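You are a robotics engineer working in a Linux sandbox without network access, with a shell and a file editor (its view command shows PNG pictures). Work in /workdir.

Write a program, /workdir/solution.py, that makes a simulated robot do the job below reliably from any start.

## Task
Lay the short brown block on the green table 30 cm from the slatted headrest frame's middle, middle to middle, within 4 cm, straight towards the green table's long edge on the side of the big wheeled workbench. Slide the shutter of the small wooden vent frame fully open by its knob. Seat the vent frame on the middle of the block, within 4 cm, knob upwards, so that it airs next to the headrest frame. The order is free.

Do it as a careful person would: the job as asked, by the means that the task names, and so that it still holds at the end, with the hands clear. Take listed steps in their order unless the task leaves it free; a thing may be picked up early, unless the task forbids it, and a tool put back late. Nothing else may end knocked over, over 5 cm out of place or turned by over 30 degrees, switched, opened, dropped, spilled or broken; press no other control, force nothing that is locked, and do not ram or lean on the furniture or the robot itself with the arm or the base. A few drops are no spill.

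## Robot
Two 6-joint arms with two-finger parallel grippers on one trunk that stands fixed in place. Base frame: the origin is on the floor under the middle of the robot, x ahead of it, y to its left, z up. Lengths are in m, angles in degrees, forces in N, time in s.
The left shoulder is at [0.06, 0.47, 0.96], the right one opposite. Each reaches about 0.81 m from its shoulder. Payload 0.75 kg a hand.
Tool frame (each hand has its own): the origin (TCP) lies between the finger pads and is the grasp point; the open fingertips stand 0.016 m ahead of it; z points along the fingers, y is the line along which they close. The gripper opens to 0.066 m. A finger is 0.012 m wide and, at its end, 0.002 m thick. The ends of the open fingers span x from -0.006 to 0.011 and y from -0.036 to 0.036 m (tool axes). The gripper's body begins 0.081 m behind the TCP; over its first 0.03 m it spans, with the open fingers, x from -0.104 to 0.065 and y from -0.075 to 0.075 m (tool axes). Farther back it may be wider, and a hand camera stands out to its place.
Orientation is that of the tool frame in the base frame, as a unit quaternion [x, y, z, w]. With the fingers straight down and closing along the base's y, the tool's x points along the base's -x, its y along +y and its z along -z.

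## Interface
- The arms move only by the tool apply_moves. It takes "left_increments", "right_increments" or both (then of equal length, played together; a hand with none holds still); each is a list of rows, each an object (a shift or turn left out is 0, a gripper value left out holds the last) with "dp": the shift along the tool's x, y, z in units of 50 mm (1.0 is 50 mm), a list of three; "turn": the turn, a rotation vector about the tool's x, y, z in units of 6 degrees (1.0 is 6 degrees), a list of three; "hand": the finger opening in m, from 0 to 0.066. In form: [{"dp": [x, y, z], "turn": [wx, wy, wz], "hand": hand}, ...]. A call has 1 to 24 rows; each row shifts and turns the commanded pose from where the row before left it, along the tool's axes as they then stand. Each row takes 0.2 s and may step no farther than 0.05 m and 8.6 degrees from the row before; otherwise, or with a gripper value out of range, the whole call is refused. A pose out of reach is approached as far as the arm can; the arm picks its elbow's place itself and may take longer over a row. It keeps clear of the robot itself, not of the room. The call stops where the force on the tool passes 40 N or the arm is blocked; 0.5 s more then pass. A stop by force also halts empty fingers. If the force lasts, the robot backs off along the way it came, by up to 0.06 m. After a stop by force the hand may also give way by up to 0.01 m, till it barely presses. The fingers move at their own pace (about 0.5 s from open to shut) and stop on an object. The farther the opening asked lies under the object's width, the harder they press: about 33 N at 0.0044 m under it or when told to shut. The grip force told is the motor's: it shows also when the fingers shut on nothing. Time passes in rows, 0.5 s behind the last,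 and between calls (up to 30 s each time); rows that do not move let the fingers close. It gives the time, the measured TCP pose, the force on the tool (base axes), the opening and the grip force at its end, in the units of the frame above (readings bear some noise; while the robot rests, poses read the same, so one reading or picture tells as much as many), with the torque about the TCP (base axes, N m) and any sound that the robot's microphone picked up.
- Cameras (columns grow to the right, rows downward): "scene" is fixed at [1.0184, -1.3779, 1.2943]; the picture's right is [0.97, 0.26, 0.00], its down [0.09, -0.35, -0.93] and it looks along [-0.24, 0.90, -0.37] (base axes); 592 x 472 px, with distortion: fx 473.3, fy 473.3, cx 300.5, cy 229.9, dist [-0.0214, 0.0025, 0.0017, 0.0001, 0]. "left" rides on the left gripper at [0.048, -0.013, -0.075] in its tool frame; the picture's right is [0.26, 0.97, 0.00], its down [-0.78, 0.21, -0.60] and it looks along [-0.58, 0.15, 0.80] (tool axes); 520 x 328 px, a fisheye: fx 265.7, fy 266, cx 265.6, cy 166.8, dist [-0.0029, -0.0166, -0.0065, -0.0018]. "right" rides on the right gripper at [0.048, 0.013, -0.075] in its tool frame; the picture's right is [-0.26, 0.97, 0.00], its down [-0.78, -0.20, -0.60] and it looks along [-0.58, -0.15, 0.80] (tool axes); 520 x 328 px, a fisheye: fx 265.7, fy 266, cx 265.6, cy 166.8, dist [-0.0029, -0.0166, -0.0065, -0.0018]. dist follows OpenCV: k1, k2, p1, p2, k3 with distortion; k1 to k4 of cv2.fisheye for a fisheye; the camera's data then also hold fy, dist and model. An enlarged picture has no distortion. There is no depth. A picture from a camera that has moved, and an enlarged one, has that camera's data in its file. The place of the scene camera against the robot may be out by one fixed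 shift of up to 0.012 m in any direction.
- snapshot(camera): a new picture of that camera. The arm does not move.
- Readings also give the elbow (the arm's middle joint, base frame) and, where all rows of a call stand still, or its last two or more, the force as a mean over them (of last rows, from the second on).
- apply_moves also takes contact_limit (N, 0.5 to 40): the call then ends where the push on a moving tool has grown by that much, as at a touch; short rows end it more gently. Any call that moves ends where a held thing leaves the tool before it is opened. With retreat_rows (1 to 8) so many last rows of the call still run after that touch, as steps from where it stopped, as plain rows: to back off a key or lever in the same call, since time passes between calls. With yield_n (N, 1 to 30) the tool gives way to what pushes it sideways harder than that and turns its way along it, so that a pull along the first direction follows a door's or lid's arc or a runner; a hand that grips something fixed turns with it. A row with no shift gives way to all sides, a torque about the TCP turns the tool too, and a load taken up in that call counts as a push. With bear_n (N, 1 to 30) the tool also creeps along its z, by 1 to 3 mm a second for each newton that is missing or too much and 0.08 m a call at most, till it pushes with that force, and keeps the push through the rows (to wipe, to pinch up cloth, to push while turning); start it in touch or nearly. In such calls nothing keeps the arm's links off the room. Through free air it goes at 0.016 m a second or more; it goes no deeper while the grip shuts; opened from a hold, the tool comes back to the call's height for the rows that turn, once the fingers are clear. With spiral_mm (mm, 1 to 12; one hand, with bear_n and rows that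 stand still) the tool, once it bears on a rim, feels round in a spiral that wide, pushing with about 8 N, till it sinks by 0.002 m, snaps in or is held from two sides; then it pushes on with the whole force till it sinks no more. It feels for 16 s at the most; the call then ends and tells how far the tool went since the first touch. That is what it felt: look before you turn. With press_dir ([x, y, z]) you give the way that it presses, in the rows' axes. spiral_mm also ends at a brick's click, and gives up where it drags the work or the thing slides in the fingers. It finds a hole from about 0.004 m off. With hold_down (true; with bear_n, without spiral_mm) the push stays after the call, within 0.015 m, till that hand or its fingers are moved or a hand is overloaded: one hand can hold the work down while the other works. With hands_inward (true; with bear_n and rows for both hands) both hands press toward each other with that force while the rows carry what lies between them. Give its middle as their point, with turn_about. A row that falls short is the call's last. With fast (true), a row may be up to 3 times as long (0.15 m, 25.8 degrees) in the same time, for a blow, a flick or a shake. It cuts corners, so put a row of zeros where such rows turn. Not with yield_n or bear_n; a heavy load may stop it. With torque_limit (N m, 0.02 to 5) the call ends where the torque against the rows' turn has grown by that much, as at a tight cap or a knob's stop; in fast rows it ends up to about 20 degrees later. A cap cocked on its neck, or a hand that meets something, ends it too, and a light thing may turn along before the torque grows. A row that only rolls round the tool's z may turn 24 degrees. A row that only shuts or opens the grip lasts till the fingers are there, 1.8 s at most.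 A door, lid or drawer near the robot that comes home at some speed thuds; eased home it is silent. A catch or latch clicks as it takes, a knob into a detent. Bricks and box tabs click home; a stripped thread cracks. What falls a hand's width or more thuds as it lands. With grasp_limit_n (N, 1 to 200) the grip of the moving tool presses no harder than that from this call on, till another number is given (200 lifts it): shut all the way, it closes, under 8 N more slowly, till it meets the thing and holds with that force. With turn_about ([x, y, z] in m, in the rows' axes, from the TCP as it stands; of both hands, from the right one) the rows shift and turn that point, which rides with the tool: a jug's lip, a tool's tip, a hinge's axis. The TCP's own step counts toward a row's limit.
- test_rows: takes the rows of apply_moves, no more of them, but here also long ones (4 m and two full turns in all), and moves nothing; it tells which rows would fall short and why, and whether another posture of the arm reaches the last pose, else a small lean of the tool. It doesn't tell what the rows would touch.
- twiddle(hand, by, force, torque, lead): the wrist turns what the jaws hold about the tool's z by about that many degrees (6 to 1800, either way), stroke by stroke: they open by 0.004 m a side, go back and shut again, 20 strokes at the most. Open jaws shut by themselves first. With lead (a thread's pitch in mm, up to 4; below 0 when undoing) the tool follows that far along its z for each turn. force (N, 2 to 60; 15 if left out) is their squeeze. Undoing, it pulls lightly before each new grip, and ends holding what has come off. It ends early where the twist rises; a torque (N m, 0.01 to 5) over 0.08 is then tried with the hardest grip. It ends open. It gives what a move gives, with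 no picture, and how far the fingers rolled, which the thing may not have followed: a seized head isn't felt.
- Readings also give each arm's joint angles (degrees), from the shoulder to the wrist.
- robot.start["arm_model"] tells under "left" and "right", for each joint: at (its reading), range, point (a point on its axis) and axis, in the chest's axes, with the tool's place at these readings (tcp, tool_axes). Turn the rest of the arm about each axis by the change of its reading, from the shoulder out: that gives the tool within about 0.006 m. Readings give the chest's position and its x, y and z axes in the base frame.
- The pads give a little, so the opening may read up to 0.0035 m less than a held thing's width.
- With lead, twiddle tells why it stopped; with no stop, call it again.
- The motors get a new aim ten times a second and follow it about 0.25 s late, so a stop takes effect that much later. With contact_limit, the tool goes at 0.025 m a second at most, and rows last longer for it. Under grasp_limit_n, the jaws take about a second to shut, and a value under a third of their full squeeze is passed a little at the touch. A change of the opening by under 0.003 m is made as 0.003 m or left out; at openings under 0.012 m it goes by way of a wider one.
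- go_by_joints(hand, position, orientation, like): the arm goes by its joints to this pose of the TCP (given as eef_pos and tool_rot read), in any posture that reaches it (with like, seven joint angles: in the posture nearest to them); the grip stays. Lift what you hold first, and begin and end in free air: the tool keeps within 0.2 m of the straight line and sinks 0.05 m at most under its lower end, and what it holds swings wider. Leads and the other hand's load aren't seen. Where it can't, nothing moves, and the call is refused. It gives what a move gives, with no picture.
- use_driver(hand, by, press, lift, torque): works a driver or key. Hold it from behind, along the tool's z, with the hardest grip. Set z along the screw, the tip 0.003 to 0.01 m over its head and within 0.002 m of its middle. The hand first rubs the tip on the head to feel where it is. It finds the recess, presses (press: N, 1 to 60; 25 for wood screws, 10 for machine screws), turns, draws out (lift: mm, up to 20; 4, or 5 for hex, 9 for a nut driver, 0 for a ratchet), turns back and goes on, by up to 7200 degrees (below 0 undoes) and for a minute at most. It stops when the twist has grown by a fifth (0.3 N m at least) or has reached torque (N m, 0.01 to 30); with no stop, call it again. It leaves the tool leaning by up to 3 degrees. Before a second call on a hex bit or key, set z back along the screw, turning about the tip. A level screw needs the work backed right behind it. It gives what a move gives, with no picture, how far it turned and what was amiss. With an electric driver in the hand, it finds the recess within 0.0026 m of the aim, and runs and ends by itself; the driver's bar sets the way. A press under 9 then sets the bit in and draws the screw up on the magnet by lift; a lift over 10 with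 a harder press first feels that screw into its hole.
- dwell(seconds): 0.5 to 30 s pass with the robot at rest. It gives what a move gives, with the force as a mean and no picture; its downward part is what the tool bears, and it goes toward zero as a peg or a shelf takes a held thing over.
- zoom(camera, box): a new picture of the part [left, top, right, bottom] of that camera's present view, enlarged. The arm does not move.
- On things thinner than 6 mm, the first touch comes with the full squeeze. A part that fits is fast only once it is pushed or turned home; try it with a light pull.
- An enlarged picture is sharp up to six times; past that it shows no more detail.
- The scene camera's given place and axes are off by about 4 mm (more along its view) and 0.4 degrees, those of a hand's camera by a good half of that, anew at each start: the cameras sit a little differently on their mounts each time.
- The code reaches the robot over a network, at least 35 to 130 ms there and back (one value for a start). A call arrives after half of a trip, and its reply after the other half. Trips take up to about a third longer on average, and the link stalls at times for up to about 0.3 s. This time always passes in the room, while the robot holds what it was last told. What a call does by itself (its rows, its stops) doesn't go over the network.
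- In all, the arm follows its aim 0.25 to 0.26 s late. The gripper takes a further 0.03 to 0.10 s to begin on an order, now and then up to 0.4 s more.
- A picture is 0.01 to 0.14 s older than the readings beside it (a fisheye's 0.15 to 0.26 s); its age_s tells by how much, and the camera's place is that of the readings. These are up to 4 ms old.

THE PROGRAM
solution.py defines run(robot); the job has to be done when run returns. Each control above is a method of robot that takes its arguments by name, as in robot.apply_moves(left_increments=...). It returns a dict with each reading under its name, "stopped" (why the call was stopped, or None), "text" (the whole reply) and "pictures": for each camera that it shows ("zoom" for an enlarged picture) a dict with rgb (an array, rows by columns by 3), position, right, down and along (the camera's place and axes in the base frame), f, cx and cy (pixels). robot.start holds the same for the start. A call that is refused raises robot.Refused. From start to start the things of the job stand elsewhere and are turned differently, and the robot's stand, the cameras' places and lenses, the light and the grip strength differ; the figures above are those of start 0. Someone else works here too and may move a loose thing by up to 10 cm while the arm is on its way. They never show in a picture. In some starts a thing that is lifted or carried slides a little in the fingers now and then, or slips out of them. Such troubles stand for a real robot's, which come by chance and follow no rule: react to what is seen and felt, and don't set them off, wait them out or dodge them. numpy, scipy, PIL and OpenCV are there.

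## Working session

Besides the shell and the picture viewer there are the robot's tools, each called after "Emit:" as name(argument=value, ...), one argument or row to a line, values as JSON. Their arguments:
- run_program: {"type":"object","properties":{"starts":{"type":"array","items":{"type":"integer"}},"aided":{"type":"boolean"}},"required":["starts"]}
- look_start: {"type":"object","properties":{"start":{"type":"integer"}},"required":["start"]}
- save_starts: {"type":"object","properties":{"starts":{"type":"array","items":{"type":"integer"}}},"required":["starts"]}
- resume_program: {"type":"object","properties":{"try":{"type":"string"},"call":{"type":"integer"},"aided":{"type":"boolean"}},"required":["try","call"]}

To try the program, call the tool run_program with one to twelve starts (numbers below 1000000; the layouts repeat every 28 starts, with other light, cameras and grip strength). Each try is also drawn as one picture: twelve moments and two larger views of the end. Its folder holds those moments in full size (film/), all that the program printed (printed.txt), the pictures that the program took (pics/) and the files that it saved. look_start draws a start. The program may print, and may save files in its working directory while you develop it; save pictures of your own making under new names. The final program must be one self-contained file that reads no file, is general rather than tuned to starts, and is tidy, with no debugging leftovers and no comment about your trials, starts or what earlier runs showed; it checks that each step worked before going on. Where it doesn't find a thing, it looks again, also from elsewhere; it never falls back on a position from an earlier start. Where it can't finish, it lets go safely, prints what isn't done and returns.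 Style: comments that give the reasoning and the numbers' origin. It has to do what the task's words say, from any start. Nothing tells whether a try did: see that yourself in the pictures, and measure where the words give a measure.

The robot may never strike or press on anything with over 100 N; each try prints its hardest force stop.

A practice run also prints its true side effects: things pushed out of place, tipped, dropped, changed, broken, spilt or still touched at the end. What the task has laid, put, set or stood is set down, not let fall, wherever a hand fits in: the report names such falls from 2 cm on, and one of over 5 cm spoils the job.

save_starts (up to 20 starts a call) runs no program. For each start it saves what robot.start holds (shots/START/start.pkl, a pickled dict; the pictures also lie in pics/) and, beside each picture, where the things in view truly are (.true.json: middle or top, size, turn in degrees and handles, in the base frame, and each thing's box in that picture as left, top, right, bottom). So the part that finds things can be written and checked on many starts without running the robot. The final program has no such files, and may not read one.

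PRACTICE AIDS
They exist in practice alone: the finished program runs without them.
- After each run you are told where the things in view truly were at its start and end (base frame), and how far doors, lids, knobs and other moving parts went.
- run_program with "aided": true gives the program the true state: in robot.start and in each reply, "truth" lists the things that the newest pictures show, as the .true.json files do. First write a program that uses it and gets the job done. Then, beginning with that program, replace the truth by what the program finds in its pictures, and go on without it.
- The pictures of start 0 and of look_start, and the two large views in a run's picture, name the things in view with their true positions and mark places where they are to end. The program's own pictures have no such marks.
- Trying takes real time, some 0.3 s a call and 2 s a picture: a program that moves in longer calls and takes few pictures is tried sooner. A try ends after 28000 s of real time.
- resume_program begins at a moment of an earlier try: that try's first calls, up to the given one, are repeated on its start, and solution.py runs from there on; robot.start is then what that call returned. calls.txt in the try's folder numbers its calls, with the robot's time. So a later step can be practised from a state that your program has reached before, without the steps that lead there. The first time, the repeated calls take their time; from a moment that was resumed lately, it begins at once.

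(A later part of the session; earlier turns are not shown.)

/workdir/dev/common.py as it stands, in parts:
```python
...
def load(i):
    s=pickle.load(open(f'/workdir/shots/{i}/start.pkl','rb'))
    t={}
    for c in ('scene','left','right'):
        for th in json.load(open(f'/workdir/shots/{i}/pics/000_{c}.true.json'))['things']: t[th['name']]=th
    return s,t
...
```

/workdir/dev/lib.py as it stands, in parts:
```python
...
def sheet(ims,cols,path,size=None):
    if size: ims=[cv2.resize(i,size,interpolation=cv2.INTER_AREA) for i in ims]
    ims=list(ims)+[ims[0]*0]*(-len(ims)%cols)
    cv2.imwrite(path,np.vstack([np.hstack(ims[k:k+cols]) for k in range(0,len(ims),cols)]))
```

View /workdir/view/a.png

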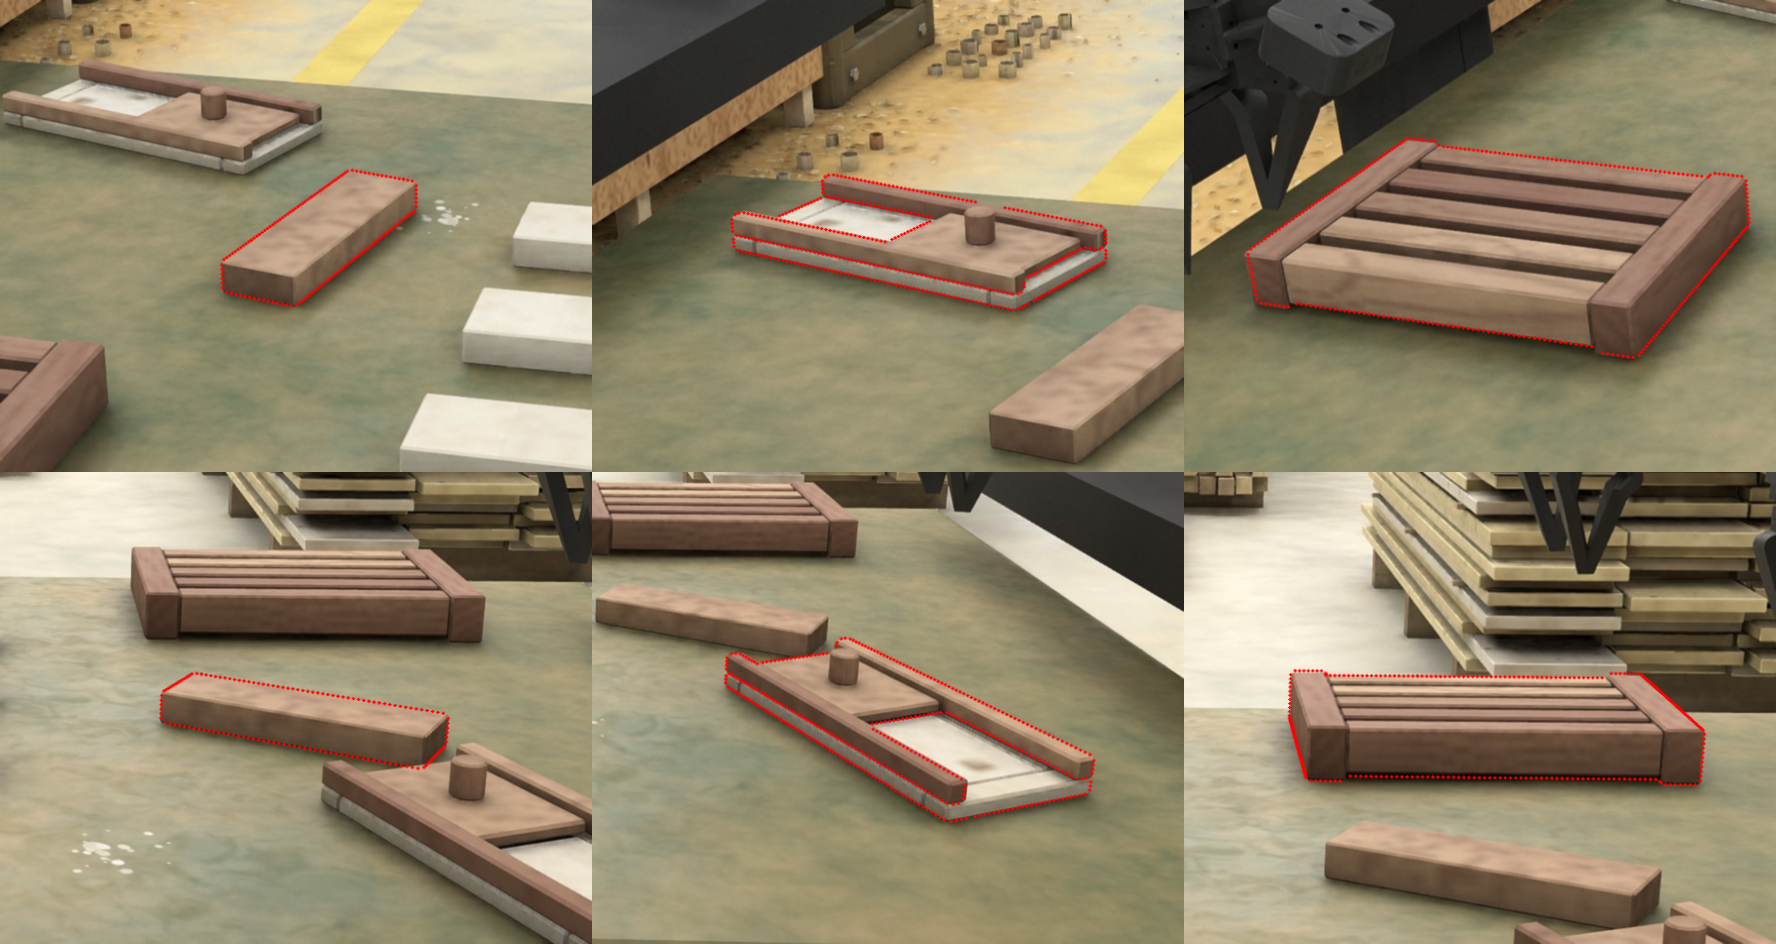

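```bash
cd /workdir; ls; ls dev parts runs; cat parts/*.py
```

```text
dev
parts
pics
runs
shots
solution.py
start0
view
dev:
cams.py
col.py
common.py
exlib.py
kin.py
lag.py
lag2.py
lib.py
mont.py
mont2.py
ortho.py
summ.py
t1.py

parts:
00_head.py
10_geometry.py
20_vision.py

runs:
003_start2
004_start15
005_start19
006_start0
007_start0
008_start0
008_start5
009_start0
009_start13
009_start20
009_start4
009_start5
009_start8
"""Lay the block 30 cm beside the headrest, open the vent and seat it on the block."""
import cv2
import numpy as np
from scipy.spatial.transform import Rotation


# ---------------------------------------------------------------- geometry

TABLE_Z = 0.70      # height of the table's top
UP = np.array([0.0, 0.0, 1.0])


def unit(v):
    return v / np.linalg.norm(v, axis=-1, keepdims=True)


def wrap(angle, period=360.0):
    return (angle + period / 2) % period - period / 2


def heading(yaw):
    """The level unit vector at this many degrees from the base's x."""
    return np.array([np.cos(np.radians(yaw)), np.sin(np.radians(yaw)), 0.0])


def bearing(v):
    return np.degrees(np.arctan2(v[1], v[0]))


def turn(axes, angles):
    return Rotation.from_euler(axes, angles, degrees=True).as_matrix()


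def turn_vector(rot):
    """A rotation matrix as a rotation vector in degrees."""
    return Rotation.from_matrix(rot).as_rotvec(degrees=True)


def turn_by(vector):
    return Rotation.from_rotvec(vector, degrees=True).as_matrix()


class Pose:
    """A place and a rotation; a * b chains them and a(points) maps points."""

    def __init__(self, pos=(0, 0, 0), rot=np.eye(3)):
        self.pos, self.rot = np.array(pos, float), np.array(rot, float)

    def __mul__(self, other):
        return Pose(self(other.pos), self.rot @ other.rot)

    def __call__(self, points):
        return np.asarray(points) @ self.rot.T + self.pos

    def inverse(self):
        return Pose(-self.rot.T @ self.pos, self.rot.T)

    def shifted(self, by):
        return Pose(self.pos + by, self.rot)

    def toward(self, other, share):
        return Pose(self.pos + share * (other.pos - self.pos),
                    turn_by(share * turn_vector(other.rot @ self.rot.T)) @ self.rot)

    @property
    def yaw(self):
        return bearing(self.rot[:, 0])

    @property
    def tilt(self):
        return np.degrees(np.arccos(np.clip(self.rot[2, 2], -1, 1)))


def lying(xy, yaw, z=TABLE_Z):
    return Pose([xy[0], xy[1], z], turn("z", yaw))


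def apart(a, b):
    """The level distance between two points."""
    return float(np.hypot(a[0] - b[0], a[1] - b[1]))


# -------------------------------------------------------------- the things
# Each thing is a set of boxes in its own frame, whose origin is the middle of
# its underside and whose x is its long axis. Sizes are those of the workpieces.

WOOD, WHITE, GROUND = 0, 1, 2
SIZE = {"block": (0.20, 0.06, 0.025), "vent": (0.26, 0.12, 0.028),
        "headrest": (0.30, 0.20, 0.044)}
TRAVEL = 0.115          # the shutter slides this far along the vent's x
SHUTTER_TOP = 0.024
KNOB_HEIGHT = 0.024
KNOB_WIDTH = 0.022
SHUTTER_BOX = 0         # the shutter's number among the vent's boxes


def knob_x(slide):
    return slide - TRAVEL / 2


def boxes_of(name, slide=0.0):
    """Rows of (x0, x1, y0, y1, z0, z1, material, rounding of the edges)."""
    if name == "block":
        rows = [(-0.1, 0.1, -0.03, 0.03, 0, 0.025, WOOD, 0.002)]
    elif name == "headrest":
        rows = [(-0.15, -0.12, -0.1, 0.1, 0, 0.044, WOOD, 0.003),
                (0.12, 0.15, -0.1, 0.1, 0, 0.044, WOOD, 0.003),
                (-0.12, 0.12, -0.1, 0.1, 0.004, 0.040, WOOD, 0.003)]
    else:
        k = knob_x(slide)
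        rows = [(k - 0.06, k + 0.06, -0.045, 0.045, 0.014, SHUTTER_TOP, WOOD, 0.002),
                (-0.13, 0.13, 0.048, 0.06, 0.012, 0.028, WOOD, 0.002),      # rails
                (-0.13, 0.13, -0.06, -0.048, 0.012, 0.028, WOOD, 0.002),
                (-0.13, 0.13, 0.04, 0.06, 0, 0.012, WHITE, 0.002),          # frame
                (-0.13, 0.13, -0.06, -0.04, 0, 0.012, WHITE, 0.002),
                (-0.13, -0.11, -0.06, 0.06, 0, 0.012, WHITE, 0.002),
                (0.0, 0.13, -0.06, 0.06, 0, 0.012, WHITE, 0.002),           # closed half
                (k - 0.01, k + 0.01, -0.01, 0.01, SHUTTER_TOP, SHUTTER_TOP + KNOB_HEIGHT, WOOD, 0.01)]
    return np.array(rows, float)


def first_hit(boxes, origin, directions):
    """The number of the box that each ray meets first, -1 for none."""
    d = np.where(np.abs(directions) < 1e-9, 1e-9, directions)[..., None, :]
    t0, t1 = (boxes[:, 0:6:2] - origin) / d, (boxes[:, 1:6:2] - origin) / d
    near, far = np.minimum(t0, t1).max(-1), np.maximum(t0, t1).min(-1)
    near[(near > far) | (far < 0)] = np.inf
    return np.where(np.isfinite(near.min(-1)), near.argmin(-1), -1)


def material_of(boxes, hit):
    return np.where(hit < 0, GROUND, boxes[hit, 6]).astype(int)


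class Thing:
    """A thing as it was seen: its pose, the shutter's slide, the share of its
    outline that the picture bore out, and the share that was in view."""

    def __init__(self, name, pose, slide=0.0, support=0.0, shown=0.0):
        self.name, self.pose, self.slide = name, pose, slide
        self.support, self.shown = support, shown

    def at(self, pose):
        return Thing(self.name, pose, self.slide, self.support, self.shown)

    @property
    def boxes(self):
        return boxes_of(self.name, self.slide)

    def corners(self):
        x, y, z = SIZE[self.name]
        return self.pose([(a * x / 2, b * y / 2, c * z)
                          for c in (0, 1) for a, b in ((-1, -1), (1, -1), (1, 1), (-1, 1))])


# ---------------------------------------------------------------- pictures

def chroma(rgb):
    """log(R/G) and log(G/B): they tell the materials apart in light and shade."""
    level = np.log(rgb + 4.0)
    return np.stack([level[..., 0] - level[..., 1], level[..., 1] - level[..., 2]], -1)


# Chroma of wood, white paint and the green top against neutral grey.
CHROMA = np.array([[0.19, 0.14], [0.0, 0.0], [0.0, 0.20]])


class View:
    """A picture and its camera. `camera` replaces the camera's given pose."""

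    def __init__(self, picture, camera=None):
        axes = np.array([picture["right"], picture["down"], picture["along"]], float).T
        self.camera = camera or Pose(picture["position"], Rotation.from_matrix(axes).as_matrix())
        self.focal = np.array([picture["f"], picture.get("fy", picture["f"])], float)
        self.centre = np.array([picture["cx"], picture["cy"]], float)
        self.model, self.dist = picture.get("model"), picture.get("dist")
        self.rgb = cv2.GaussianBlur(np.asarray(picture["rgb"], np.float32), (0, 0), 0.7)
        self.size = np.array(self.rgb.shape[1::-1])
        # The robot is dark grey; wood is coloured even in the shade.
        soft = cv2.GaussianBlur(self.rgb, (0, 0), 1.0)
        bright = soft.max(-1)
        grey = soft[..., 0] - soft[..., 2] < 0.22 * bright + 5
        dark = ((bright < 0.42 * np.percentile(bright, 75)) & grey).astype(np.uint8)
        self.robot = cv2.morphologyEx(dark, cv2.MORPH_OPEN, np.ones((7, 7), np.uint8))
        self.clear = 1.0 - cv2.dilate(self.robot, np.ones((5, 5), np.uint8)).astype(np.float32)

    def project(self, points):
        q = self.camera.inverse()(points)
        if self.model == "fisheye":
            r = np.maximum(np.hypot(q[..., 0], q[..., 1]), 1e-9)
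            t = np.arctan2(r, q[..., 2])
            scale = t * np.polyval([*self.dist[3::-1], 1.0], t * t) / r
            xy, valid = q[..., :2] * scale[..., None], t < 1.3
        else:
            xy = q[..., :2] / np.maximum(q[..., 2:], 1e-6)
            r2 = (xy ** 2).sum(-1)
            valid = (q[..., 2] > 0) & (r2 < 4)
            if self.dist is not None and len(self.dist) == 5:
                k1, k2, p1, p2, k3 = self.dist
                x, y, gain = xy[..., 0], xy[..., 1], np.polyval([k3, k2, k1, 1.0], r2)
                xy = np.stack([x * gain + 2 * p1 * x * y + p2 * (r2 + 2 * x * x),
                               y * gain + 2 * p2 * x * y + p1 * (r2 + 2 * y * y)], -1)
        return np.where(valid[..., None], xy * self.focal + self.centre, -1e4)

    def sample(self, pixels):
        """The colours at a grid of pixels, and whether the view there is clear."""
        grid = pixels.astype(np.float32)
        return (cv2.remap(self.rgb, grid, None, cv2.INTER_LINEAR),
                cv2.remap(self.clear, grid, None, cv2.INTER_LINEAR) > 0.99)

    def plan(self, middle, reach, z, step):
        """The level square round `middle` at height z, as seen from above:
        its points, colours and clear places."""
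        ticks = np.arange(-round(reach / step), round(reach / step) + 1) * step
        x, y = np.meshgrid(middle[0] + ticks, middle[1] + ticks, indexing="ij")
        points = np.stack([x, y, np.full_like(x, z)], -1)
        return (points, *self.sample(self.project(points)))


def woodiness(rgb, bias=0.0):
    """+1 on wood, -1 elsewhere. The measure reads 0.1 and more on the wood, 0 on
    white and less on the top, its tan stains included; `bias` is a colour cast."""
    ab = chroma(rgb)
    return np.tanh((ab[..., 0] - 0.5 * ab[..., 1] - 0.045 - bias) / 0.03)


def rough_matches(view, name, middle, reach, yaws, slides=(0.0,), z=TABLE_Z, others=()):
    """Slide the thing's pattern of wood over a plan view round `middle`.
    Returns (score, thing) for the best place of each yaw and slide, best first.
    What is hidden, or belongs to the things `others`, counts neither way."""
    step, top = 0.004, z + SIZE[name][2]
    half = np.hypot(*SIZE[name][:2]) / 2 + 0.07     # room for the flanks, seen aslant
    eye = view.camera.pos
    points, rgb, clear = view.plan(middle, round(reach / step) * step + half, top, step)
    for other in others:
        local = other.pose.inverse()
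        clear &= first_hit(other.boxes, local(eye), local(points) - local(eye)) < 0
    maps = [(woodiness(rgb, bias) * clear).astype(np.float32) for bias in (-0.025, 0.0, 0.025)]
    stencil = view.plan(middle, half, top, step)[0]
    offset = len(stencil) // 2
    found = []
    for yaw in yaws:
        local = lying(middle, yaw, z).inverse()
        for slide in slides:
            boxes = boxes_of(name, slide)
            material = material_of(boxes, first_hit(boxes, local(eye), local(stencil) - local(eye)))
            wood = material == WOOD
            rim = (cv2.dilate((material != GROUND).astype(np.uint8), np.ones((9, 9))) > 0) & ~wood
            pattern = (wood / (2 * wood.sum()) - rim / (2 * rim.sum())).astype(np.float32)
            score = np.max([cv2.matchTemplate(m, pattern, cv2.TM_CCORR) for m in maps], 0)
            i, j = np.unravel_index(score.argmax(), score.shape)
            found.append((float(score[i, j]),
                          Thing(name, lying(points[i + offset, j + offset], yaw, z), slide)))
    return sorted(found, key=lambda match: -match[0])


def outline(thing, eye, spacing=0.004):
    """Points, in the thing's frame, at which one material ends against another
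    as seen from `eye`. With them: the outward normals, the edges' directions,
    the materials inside and outside, and whether they ride on the shutter."""
    boxes, eye = thing.boxes, thing.pose.inverse()(eye)
    parts = []
    for number, box in enumerate(boxes):
        low, high, rounding = box[0:6:2], box[1:6:2], box[7]
        if rounding > 0.005:        # the knob is round and only hides things
            continue
        for along in range(3):
            a, b = (along + 1) % 3, (along + 2) % 3
            for sign_a, sign_b in ((-1, -1), (-1, 1), (1, -1), (1, 1)):
                corner, outward = np.zeros(3), np.zeros(3)
                corner[a], corner[b] = (low, high)[sign_a > 0][a], (low, high)[sign_b > 0][b]
                outward[a], outward[b] = sign_a, sign_b
                facing = (eye - corner) * outward > 0
                if facing[a] == facing[b]:
                    continue
                count = max(int((high[along] - low[along]) / spacing), 1)
                points = np.tile(corner - rounding * outward, (count, 1))
                points[:, along] = np.linspace(low[along], high[along], count + 2)[1:-1]
                tangent = np.tile(np.eye(3)[along], (count, 1))
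                normal = unit(np.cross(tangent, points - eye))
                normal *= np.sign(normal @ outward)[:, None]
                parts.append((points + rounding * normal, normal, tangent, np.full(count, number)))
    points, normal, tangent, number = (np.concatenate(column) for column in zip(*parts))
    inner = first_hit(boxes, eye, points - 0.002 * normal - eye)
    outside = material_of(boxes, first_hit(boxes, eye, points + 0.002 * normal - eye))
    inside = material_of(boxes, inner)
    keep = (inner == number) & (inside != outside) & ~((inside == WHITE) & (outside == WOOD))
    rides = (number == SHUTTER_BOX) & (thing.name == "vent")
    return [column[keep] for column in (points, normal, tangent, inside, outside, rides)]


def profiles(view, points, normal, tangent, reach):
    """The colours across edges, `reach` pixels either way. Returns the edges'
    pixels, their normals in the picture, the colours and the clear places."""
    pixel = view.project(points)
    along = unit(view.project(points + 1e-4 * tangent) - pixel + 1e-9)
    across = np.stack([-along[:, 1], along[:, 0]], -1)
    across *= np.sign(((view.project(points + 1e-4 * normal) - pixel) * across).sum(-1))[:, None]
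    line = pixel[:, None] + np.arange(-reach, reach + 1)[:, None] * across[:, None]
    strips = [view.sample(line + k * along[:, None]) for k in (-1.5, 0, 1.5)]
    return pixel, across, np.mean([s[0] for s in strips], 0), np.all([s[1] for s in strips], 0)


def peak(values):
    """The place of each row's greatest value, between the samples, from the row's middle."""
    rows, best = np.arange(len(values)), values[:, 1:-1].argmax(1) + 1
    before, at, after = (values[rows, best + k] for k in (-1, 0, 1))
    fine = np.clip(0.5 * (before - after) / np.minimum(before - 2 * at + after, -1e-9), -0.5, 0.5)
    return best + fine - values.shape[1] // 2, best


def find_edges(view, points, normal, tangent, inside, outside, reach):
    """Seek each outline point's edge along its normal. Returns the pixels, the
    normals, the edges' offsets, their strength (0 to 1) and which are in view."""
    pixel, across, rgb, clear = profiles(view, points, normal, tangent, reach + 4)
    change = CHROMA[outside] - CHROMA[inside]
    level = (chroma(rgb) * change[:, None]).sum(-1) / (change ** 2).sum(-1)[:, None]
    n = 2 * reach + 1
    window = [slice(k, k + n) for k in range(9)]
    step = (sum(level[:, w] for w in window[6:]) - sum(level[:, w] for w in window[:3])) / 3
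    free = np.all([clear[:, w] for w in window], 0)
    strength = np.clip(step / 0.6, 0, 1) * free
    # Chroma tells which edge is meant; the sharper change of colour tells where it is.
    sharp = np.linalg.norm(rgb[:, window[5]] - rgb[:, window[3]], axis=-1) / 60
    slope = np.clip(level[:, window[5]] - level[:, window[3]], 0, None) / 0.4
    nearness = np.exp(-0.5 * (np.arange(-reach, reach + 1) / reach) ** 2)
    offset, best = peak(strength * (0.5 + np.tanh(sharp) + np.tanh(slope)) * nearness)
    return pixel, across, offset, strength[np.arange(len(best)), best], free[:, reach]


def solve_offsets(pixels_at, pixel, across, offset, weight, prior, spread, tolerance):
    """The change of parameters that moves the points onto their edges: robust
    least squares, with each parameter held to `prior` by its `spread`."""
    steps = np.diag(spread * 1e-3)
    jacobian = np.stack([((pixels_at(s) - pixel) * across).sum(-1) * 1e3 for s in steps], -1)
    jacobian[np.abs(jacobian).max(1) > 1e5] = 0     # points that leave the lens's field
    change = np.zeros(len(spread))
    for scale in tolerance * np.array([4, 2, 1, 1, 1]):
        w = weight / (1 + ((offset - jacobian @ change) / scale) ** 2) ** 2
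        # Neighbouring points err alike: together they count like points 3 px uncertain.
        w = w / max(3.0, tolerance) ** 2
        change = np.linalg.solve(jacobian.T @ (w[:, None] * jacobian) + np.eye(len(spread)),
                                 jacobian.T @ (w * offset) + prior / spread)
    return change * spread


def fit(view, start, pivot, lean, rise, reaches=(0.014, 0.008, 0.004, 0.003, 0.002)):
    """Fit a thing's outline to the picture's edges, beginning at `start`.
    It may shift and turn freely on its plane, seem to lean about `pivot` by
    some `lean` degrees, and lie higher or lower by some `rise`."""
    spread = np.array([0.03, 0.03, rise, lean, lean, 10.0, 0.02])

    def placed(p):
        level = Pose(start.pose.pos + p[:3], turn("z", p[5]) @ start.pose.rot)
        rot = turn_by([p[3], p[4], 0])
        return Thing(start.name, Pose(pivot - rot @ pivot, rot) * level,
                     float(np.clip(start.slide + p[6], -0.005, TRAVEL + 0.005)))

    params, thing = np.zeros(7), placed(np.zeros(7))
    scale = view.focal[0] / np.linalg.norm(start.pose.pos - view.camera.pos)
    for reach in reaches:
        points, normal, tangent, inside, outside, rides = outline(thing, view.camera.pos)
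        rot, span = thing.pose.rot, int(np.clip(reach * scale, 3, 40))
        pixel, across, offset, strength, shown = find_edges(
            view, thing.pose(points), normal @ rot.T, tangent @ rot.T, inside, outside, span)
        weight = np.where(strength > 0.4, strength, 0) * np.where(inside == WHITE, 0.4, 1)
        params = params + solve_offsets(
            lambda d: view.project(placed(params + d).pose(points + np.outer(rides, [d[6], 0, 0]))),
            pixel, across, offset, weight, -params, spread, max(span / 5, 1.0))
        thing = placed(params)
    borne = shown & (strength > 0.4) & (np.abs(offset) < max(1.5, 0.0012 * scale))
    thing.support, thing.shown = borne.sum() / max(shown.sum(), 1), shown.mean()
    return thing
```

```bash
cd /workdir; cat dev/lib.py dev/common.py dev/t1.py dev/exlib.py dev/kin.py; cat solution.py
```

```text
import glob,pickle,json,sys,time
for f in sorted(glob.glob('/workdir/parts/*.py')): exec(compile(open(f).read(),f,'exec'))
np.set_printoptions(precision=3,suppress=True,linewidth=190)
from common import load
NM={'seasoned sample':'block','sliding vent':'vent','cabin headrest':'headrest'}
def true_thing(t,name):
    k=[a for a,b in NM.items() if b==name][0]
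    if k not in t: return None
    return Thing(name,lying(t[k]['centre'],t[k]['yaw']),t['second vent shutter']['now'] if name=='vent' else 0)
def draw(view,things,scale=1,color=(0,0,255),im=None):
    if im is None:
        im=cv2.resize(np.clip(view.rgb,0,255).astype(np.uint8)[:,:,::-1],None,fx=scale,fy=scale,interpolation=cv2.INTER_CUBIC)
    for th in things:
        pts=outline(th,view.camera.pos)[0]
        for u in view.project(th.pose(pts)):
            if abs(u).max()<3000: cv2.circle(im,(int(((u[0]+.5)*scale-.5)*16),int(((u[1]+.5)*scale-.5)*16)),16,color,-1,cv2.LINE_AA,4)
    return im
def sheet(ims,cols,path,size=None):
    if size: ims=[cv2.resize(i,size,interpolation=cv2.INTER_AREA) for i in ims]
    ims=list(ims)+[ims[0]*0]*(-len(ims)%cols)
    cv2.imwrite(path,np.vstack([np.hstack(ims[k:k+cols]) for k in range(0,len(ims),cols)]))
import pickle,json,glob,numpy as np,cv2,sys
def load(i):
    s=pickle.load(open(f'/workdir/shots/{i}/start.pkl','rb'))
    t={}
    for c in ('scene','left','right'):
        for th in json.load(open(f'/workdir/shots/{i}/pics/000_{c}.true.json'))['things']: t[th['name']]=th
    return s,t
def proj(p,X):
    A=np.array([p['right'],p['down'],p['along']]); q=(X-p['position'])@A.T
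    m=p.get('model')
    if m=='fisheye':
        r=np.hypot(q[...,0],q[...,1]); th=np.arctan2(r,q[...,2]); k=p['dist']
        td=th*(1+k[0]*th**2+k[1]*th**4+k[2]*th**6+k[3]*th**8)
        x,y=q[...,0]/r*td,q[...,1]/r*td
    else:
        x,y=q[...,0]/q[...,2],q[...,1]/q[...,2]
        if m=='radial':
            k1,k2,p1,p2,k3=p['dist']; r2=x*x+y*y; g=1+k1*r2+k2*r2**2+k3*r2**3
            x,y=x*g+2*p1*x*y+p2*(r2+2*x*x),y*g+p1*(r2+2*y*y)+2*p2*x*y
    return np.stack([p['f']*x+p['cx'],p.get('fy',p['f'])*y+p['cy']],-1)
from lib import *
ims=[]
for i in (0,4,5,8,13,20):
    d=pickle.load(open(f'../runs/009_start{i}/log.pkl','rb'))
    for x in d['data']:
        if x['kind']!='zoom': continue
        n=NM[x['name']]; T=true_thing(d['truth'],n); v=View(x['pic']); t0=time.time()
        m=rough_matches(v,n,T.pose.pos,0.06,T.pose.yaw+np.arange(-12,13,4)+1)
        t1=time.time()
        f=fit(v,m[0][1],m[0][1].pose.pos,0.4,0.012)
        print(i,n,'rough %.2f'%m[0][0],(m[0][1].pose.pos-T.pose.pos)*1000,'fit',((f.pose.pos-T.pose.pos)*1000).round(1),'yaw %.1f tilt %.1f slide %.1f sup %.2f %.2f'%(wrap(f.pose.yaw-T.pose.yaw),f.pose.tilt,f.slide*1000,f.support,f.shown),'%.2f %.2f'%(t1-t0,time.time()-t1))
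        if i in (0,8): ims.append(draw(v,[f]))
sheet(ims,3,'../view/a.png',(592,472))
import numpy as np, pickle, cv2
from scipy.spatial.transform import Rotation as Ro
np.set_printoptions(precision=4,suppress=True,linewidth=150)
DOWN=Ro.from_matrix(np.diag([-1,1,-1.]))
def ori(yaw,tilt=0,roll=0): return Ro.from_euler('z',yaw,degrees=True)*Ro.from_euler('y',-tilt,degrees=True)*DOWN*Ro.from_euler('z',roll,degrees=True)
LOG=[]
class A:
    def __init__(s,robot,h):
        s.robot=robot; s.h=h; s.r=robot.start; s.p,s.R=s.pose()
    def pose(s): return np.array(s.r[s.h+'_eef_pos']), Ro.from_quat(s.r[s.h+'_tool_rot'])
    def go(s,p1,R1=None,hand=None,step=0.03,turn=6,tag='',still=0,**kw):
        p1=np.array(p1,float); R1=s.R if R1 is None else R1
        rv=(s.R.inv()*R1).as_rotvec()
        n=int(max(1,np.ceil(np.linalg.norm(p1-s.p)/step),np.ceil(np.degrees(np.linalg.norm(rv))/turn)))
        rs=[]
        for i in range(n):
            R=s.R*Ro.from_rotvec(rv*i/n)
            d={'dp':list(R.inv().apply((p1-s.p)/n)/0.05),'turn':list(np.degrees(rv/n)/6)}
            if hand is not None: d['hand']=hand
            rs.append(d)
        rs+=[{'dp':[0,0,0]}]*still
        while rs:
            s.r=s.robot.apply_moves(**{s.h+'_increments':rs[:24]},**kw); rs=rs[24:]
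            if s.r['stopped']: break
        s.p,s.R=p1,R1
        s.show(tag)
    def show(s,tag):
        pm,Rm=s.pose(); r=s.r
        print(tag,'t',r['t'],'cmd',s.p,'err mm',((pm-s.p)*1000).round(1),np.degrees((Rm*s.R.inv()).as_rotvec()).round(1),'F',r[s.h+'_force'],'gap',r[s.h+'_finger_gap'],r[s.h+'_finger_force'],r['stopped'] or '')
        extra=[l for l in r['text'].split('\n') if not l.startswith(('left','right','chest','t:'))]
        if extra: print('    ',extra)
    def snap(s,cam=None,tag=''):
        r=s.robot.snapshot(camera=cam or s.h); LOG.append((tag,r,dict(s.r))); return r
    def truth(s):
        r=s.robot.snapshot(camera='scene')
        t={x['name']:x for x in r['truth']}
        print('   TRUTH',[(k[:8],v['centre'],v.get('yaw'),v.get('tilt'),v.get('now')) for k,v in t.items() if 'centre' in v and k!='cabin headrest'])
        return t
SH={'left':np.array([0.06,0.47,0.96]),'right':np.array([0.06,-0.47,0.96])}
def ik(h,p,R):
    R=R.as_matrix() if isinstance(R,Ro) else R
    w=p-0.2*R[:,2]-SH[h]; a=np.arctan2(w[1],w[0]); r=np.hypot(w[0],w[1]); d=np.hypot(r,w[2]); l1=np.hypot(.3,.06); l2=.3
    if d>l1+l2-1e-4: return None
    b=np.arccos((d*d-l1*l1-l2*l2)/(2*l1*l2)); u=np.arctan2(r,w[2])-np.arctan2(l2*np.sin(b),l1+l2*np.cos(b))
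    o=np.arctan2(.06,.3); q2=u-o; q3=b+o
    W=(Ro.from_euler('ZY',[a,q2+q3]).inv()*Ro.from_matrix(R)).as_euler('ZYZ')
    return np.degrees([a,q2,q3,*W])
def ok(h,p,R):
    q=ik(h,p,R); return q is not None and q[1]<67 and q[2]>20 and abs(q[3])<100 and 10<q[4]<120 and abs(q[5])<160
import numpy as np, pickle, cv2
from scipy.spatial.transform import Rotation as Ro
np.set_printoptions(precision=4,suppress=True,linewidth=150)
DOWN=Ro.from_matrix(np.diag([-1,1,-1.]))
def ori(yaw,tilt=0,roll=0): return Ro.from_euler('z',yaw,degrees=True)*Ro.from_euler('y',-tilt,degrees=True)*DOWN*Ro.from_euler('z',roll,degrees=True)
LOG=[]
class A:
    def __init__(s,robot,h):
        s.robot=robot; s.h=h; s.r=robot.start; s.p,s.R=s.pose()
    def pose(s): return np.array(s.r[s.h+'_eef_pos']), Ro.from_quat(s.r[s.h+'_tool_rot'])
    def go(s,p1,R1=None,hand=None,step=0.03,turn=6,tag='',still=0,**kw):
        p1=np.array(p1,float); R1=s.R if R1 is None else R1
        rv=(s.R.inv()*R1).as_rotvec()
        n=int(max(1,np.ceil(np.linalg.norm(p1-s.p)/step),np.ceil(np.degrees(np.linalg.norm(rv))/turn)))
        rs=[]
        for i in range(n):
            R=s.R*Ro.from_rotvec(rv*i/n)
            d={'dp':list(R.inv().apply((p1-s.p)/n)/0.05),'turn':list(np.degrees(rv/n)/6)}
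            if hand is not None: d['hand']=hand
            rs.append(d)
        rs+=[{'dp':[0,0,0]}]*still
        while rs:
            s.r=s.robot.apply_moves(**{s.h+'_increments':rs[:24]},**kw); rs=rs[24:]
            if s.r['stopped']: break
        s.p,s.R=p1,R1
        s.show(tag)
    def show(s,tag):
        pm,Rm=s.pose(); r=s.r
        print(tag,'t',r['t'],'cmd',s.p,'err mm',((pm-s.p)*1000).round(1),np.degrees((Rm*s.R.inv()).as_rotvec()).round(1),'F',r[s.h+'_force'],'gap',r[s.h+'_finger_gap'],r[s.h+'_finger_force'],r['stopped'] or '')
        extra=[l for l in r['text'].split('\n') if not l.startswith(('left','right','chest','t:'))]
        if extra: print('    ',extra)
    def snap(s,cam=None,tag=''):
        r=s.robot.snapshot(camera=cam or s.h); LOG.append((tag,r,dict(s.r))); return r
    def truth(s):
        r=s.robot.snapshot(camera='scene')
        t={x['name']:x for x in r['truth']}
        print('   TRUTH',[(k[:8],v['centre'],v.get('yaw'),v.get('tilt'),v.get('now')) for k,v in t.items() if 'centre' in v and k!='cabin headrest'])
        return t
SH={'left':np.array([0.06,0.47,0.96]),'right':np.array([0.06,-0.47,0.96])}
def ik(h,p,R):
    R=R.as_matrix() if isinstance(R,Ro) else R
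    w=p-0.2*R[:,2]-SH[h]; a=np.arctan2(w[1],w[0]); r=np.hypot(w[0],w[1]); d=np.hypot(r,w[2]); l1=np.hypot(.3,.06); l2=.3
    if d>l1+l2-1e-4: return None
    b=np.arccos((d*d-l1*l1-l2*l2)/(2*l1*l2)); u=np.arctan2(r,w[2])-np.arctan2(l2*np.sin(b),l1+l2*np.cos(b))
    o=np.arctan2(.06,.3); q2=u-o; q3=b+o
    W=(Ro.from_euler('ZY',[a,q2+q3]).inv()*Ro.from_matrix(R)).as_euler('ZYZ')
    return np.degrees([a,q2,q3,*W])
def ok(h,p,R):
    q=ik(h,p,R); return q is not None and q[1]<67 and q[2]>20 and abs(q[3])<100 and 10<q[4]<120 and abs(q[5])<160
def run(robot):
    rng=np.random.default_rng(int(robot.start['left_eef_pos'][0]*1e4))
    arms={'left':A(robot,'left'),'right':A(robot,'right')}
    t={x['name']:x for x in robot.start['truth']}
    p=robot.start['pictures']['scene']; data=[]
    for name in ('seasoned sample','sliding vent','cabin headrest'):
        if name not in t: continue
        q=np.array([p['right'],p['down'],p['along']])@(np.array(t[name]['centre'])-p['position'])
        u,v=p['f']*q[:2]/q[2]+[p['cx'],p['cy']]; w=max(50,p['f']*0.22/q[2]); h=w*0.8
        u=np.clip(u,w,592-w); v=np.clip(v,h,472-h)
        z=robot.zoom(camera='scene',box=[int(u-w),int(v-h),int(u+w),int(v+h)]); data.append(dict(kind='zoom',name=name,pic=z['pictures']['zoom']))
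    for h,a in arms.items():
        for g in (0.03,0.0,0.066):
            a.go(a.p,hand=g,still=3); r=robot.snapshot(camera=h); data.append(dict(kind='finger',h=h,gap=a.r[h+'_finger_gap'],pic=r['pictures'][h],read=a.pose()))
    lag=[]
    for name in ('seasoned sample','sliding vent','cabin headrest'):
        if name not in t: continue
        c=np.array(t[name]['centre'])
        h=min(arms,key=lambda h:np.linalg.norm(c-SH[h])); a=arms[h]; home=(a.p.copy(),a.R)
        az=np.degrees(np.arctan2(*(c-SH[h])[1::-1]))
        for height in ((0.16,0.1,0.06,0.05,0.04) if name!='cabin headrest' else (0.2,)):
            for _ in range(500):
                R=ori(az+rng.uniform(-25,25),rng.uniform(0,32),rng.uniform(-40,40))
                P=np.array([c[0],c[1],0.735+height+(name!='seasoned sample')*0.01])+rng.uniform(-.02,.02,3)*[1,1,0]-R.apply([0,0,1])*[1,1,0]*height*1.3+R.apply([1,0,0])*[1,1,0]*0.04
                if ok(h,P,R): break
            else: continue
            q0=ik(h,*a.pose())
            a.go(P,R,still=2)
            lag.append((h,q0,ik(h,P,R),ik(h,*a.pose()),a.r[h+'_joint angles']))
            r=robot.snapshot(camera=h); data.append(dict(kind='hand',h=h,name=name,pic=r['pictures'][h],read=a.pose(),q=ik(h,*a.pose())))
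        a.go(a.p+[0,0,0.05]); a.go(*home)
    pickle.dump(dict(data=data,truth=t,lag=lag,start=robot.start),open('log.pkl','wb'))
```

View /workdir/start0/pics/000_scene.png

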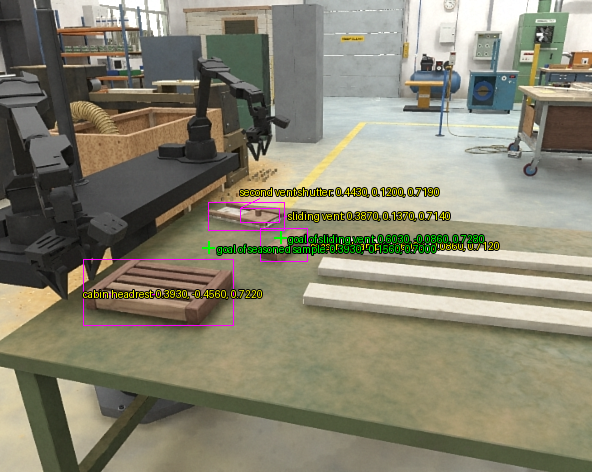

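```bash
cd /workdir/dev; cat > v1.py <<'E'
from lib import *
ims=[]
d=pickle.load(open('../runs/009_start4/log.pkl','rb'))
for x in d['data']:
    if x['kind']=='finger': ims.append(np.ascontiguousarray(x['pic']['rgb'][:,:,::-1]))
sheet(ims,3,'../view/a.png')
ims=[np.ascontiguousarray(x['pic']['rgb'][:,:,::-1]) for x in d['data'] if x['kind']=='hand']
sheet(ims,3,'../view/b.png')
print(d['data'][3]['pic'].keys()); print({k:v for k,v in d['data'][3]['pic'].items() if k!='rgb'})
print(d['start'].keys())
E
python3 v1.py
```

```text
dict_keys(['position', 'right', 'down', 'along', 'f', 'cx', 'cy', 'fy', 'dist', 'model', 'age_s', 'rgb'])
{'position': array([0.442, 0.328, 1.048]), 'right': array([-0.253,  0.967,  0.006]), 'down': array([0.784, 0.202, 0.588]), 'along': array([ 0.567,  0.154, -0.809]), 'f': 265.7, 'cx': 265.6, 'cy': 166.8, 'fy': 266.0, 'dist': array([-0.003, -0.017, -0.006, -0.002]), 'model': 'fisheye', 'age_s': 0.154}
dict_keys(['stopped', 'text', 't', 'left_eef_pos', 'left_tool_rot', 'left_force', 'left_wrist_torque', 'left_finger_gap', 'left_finger_force', 'left_joint angles', 'left_elbow', 'right_eef_pos', 'right_tool_rot', 'right_force', 'right_wrist_torque', 'right_finger_gap', 'right_finger_force', 'right_joint angles', 'right_elbow', 'chest position', 'chest axes', 'truth', 'pictures', 'arm_model'])
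```

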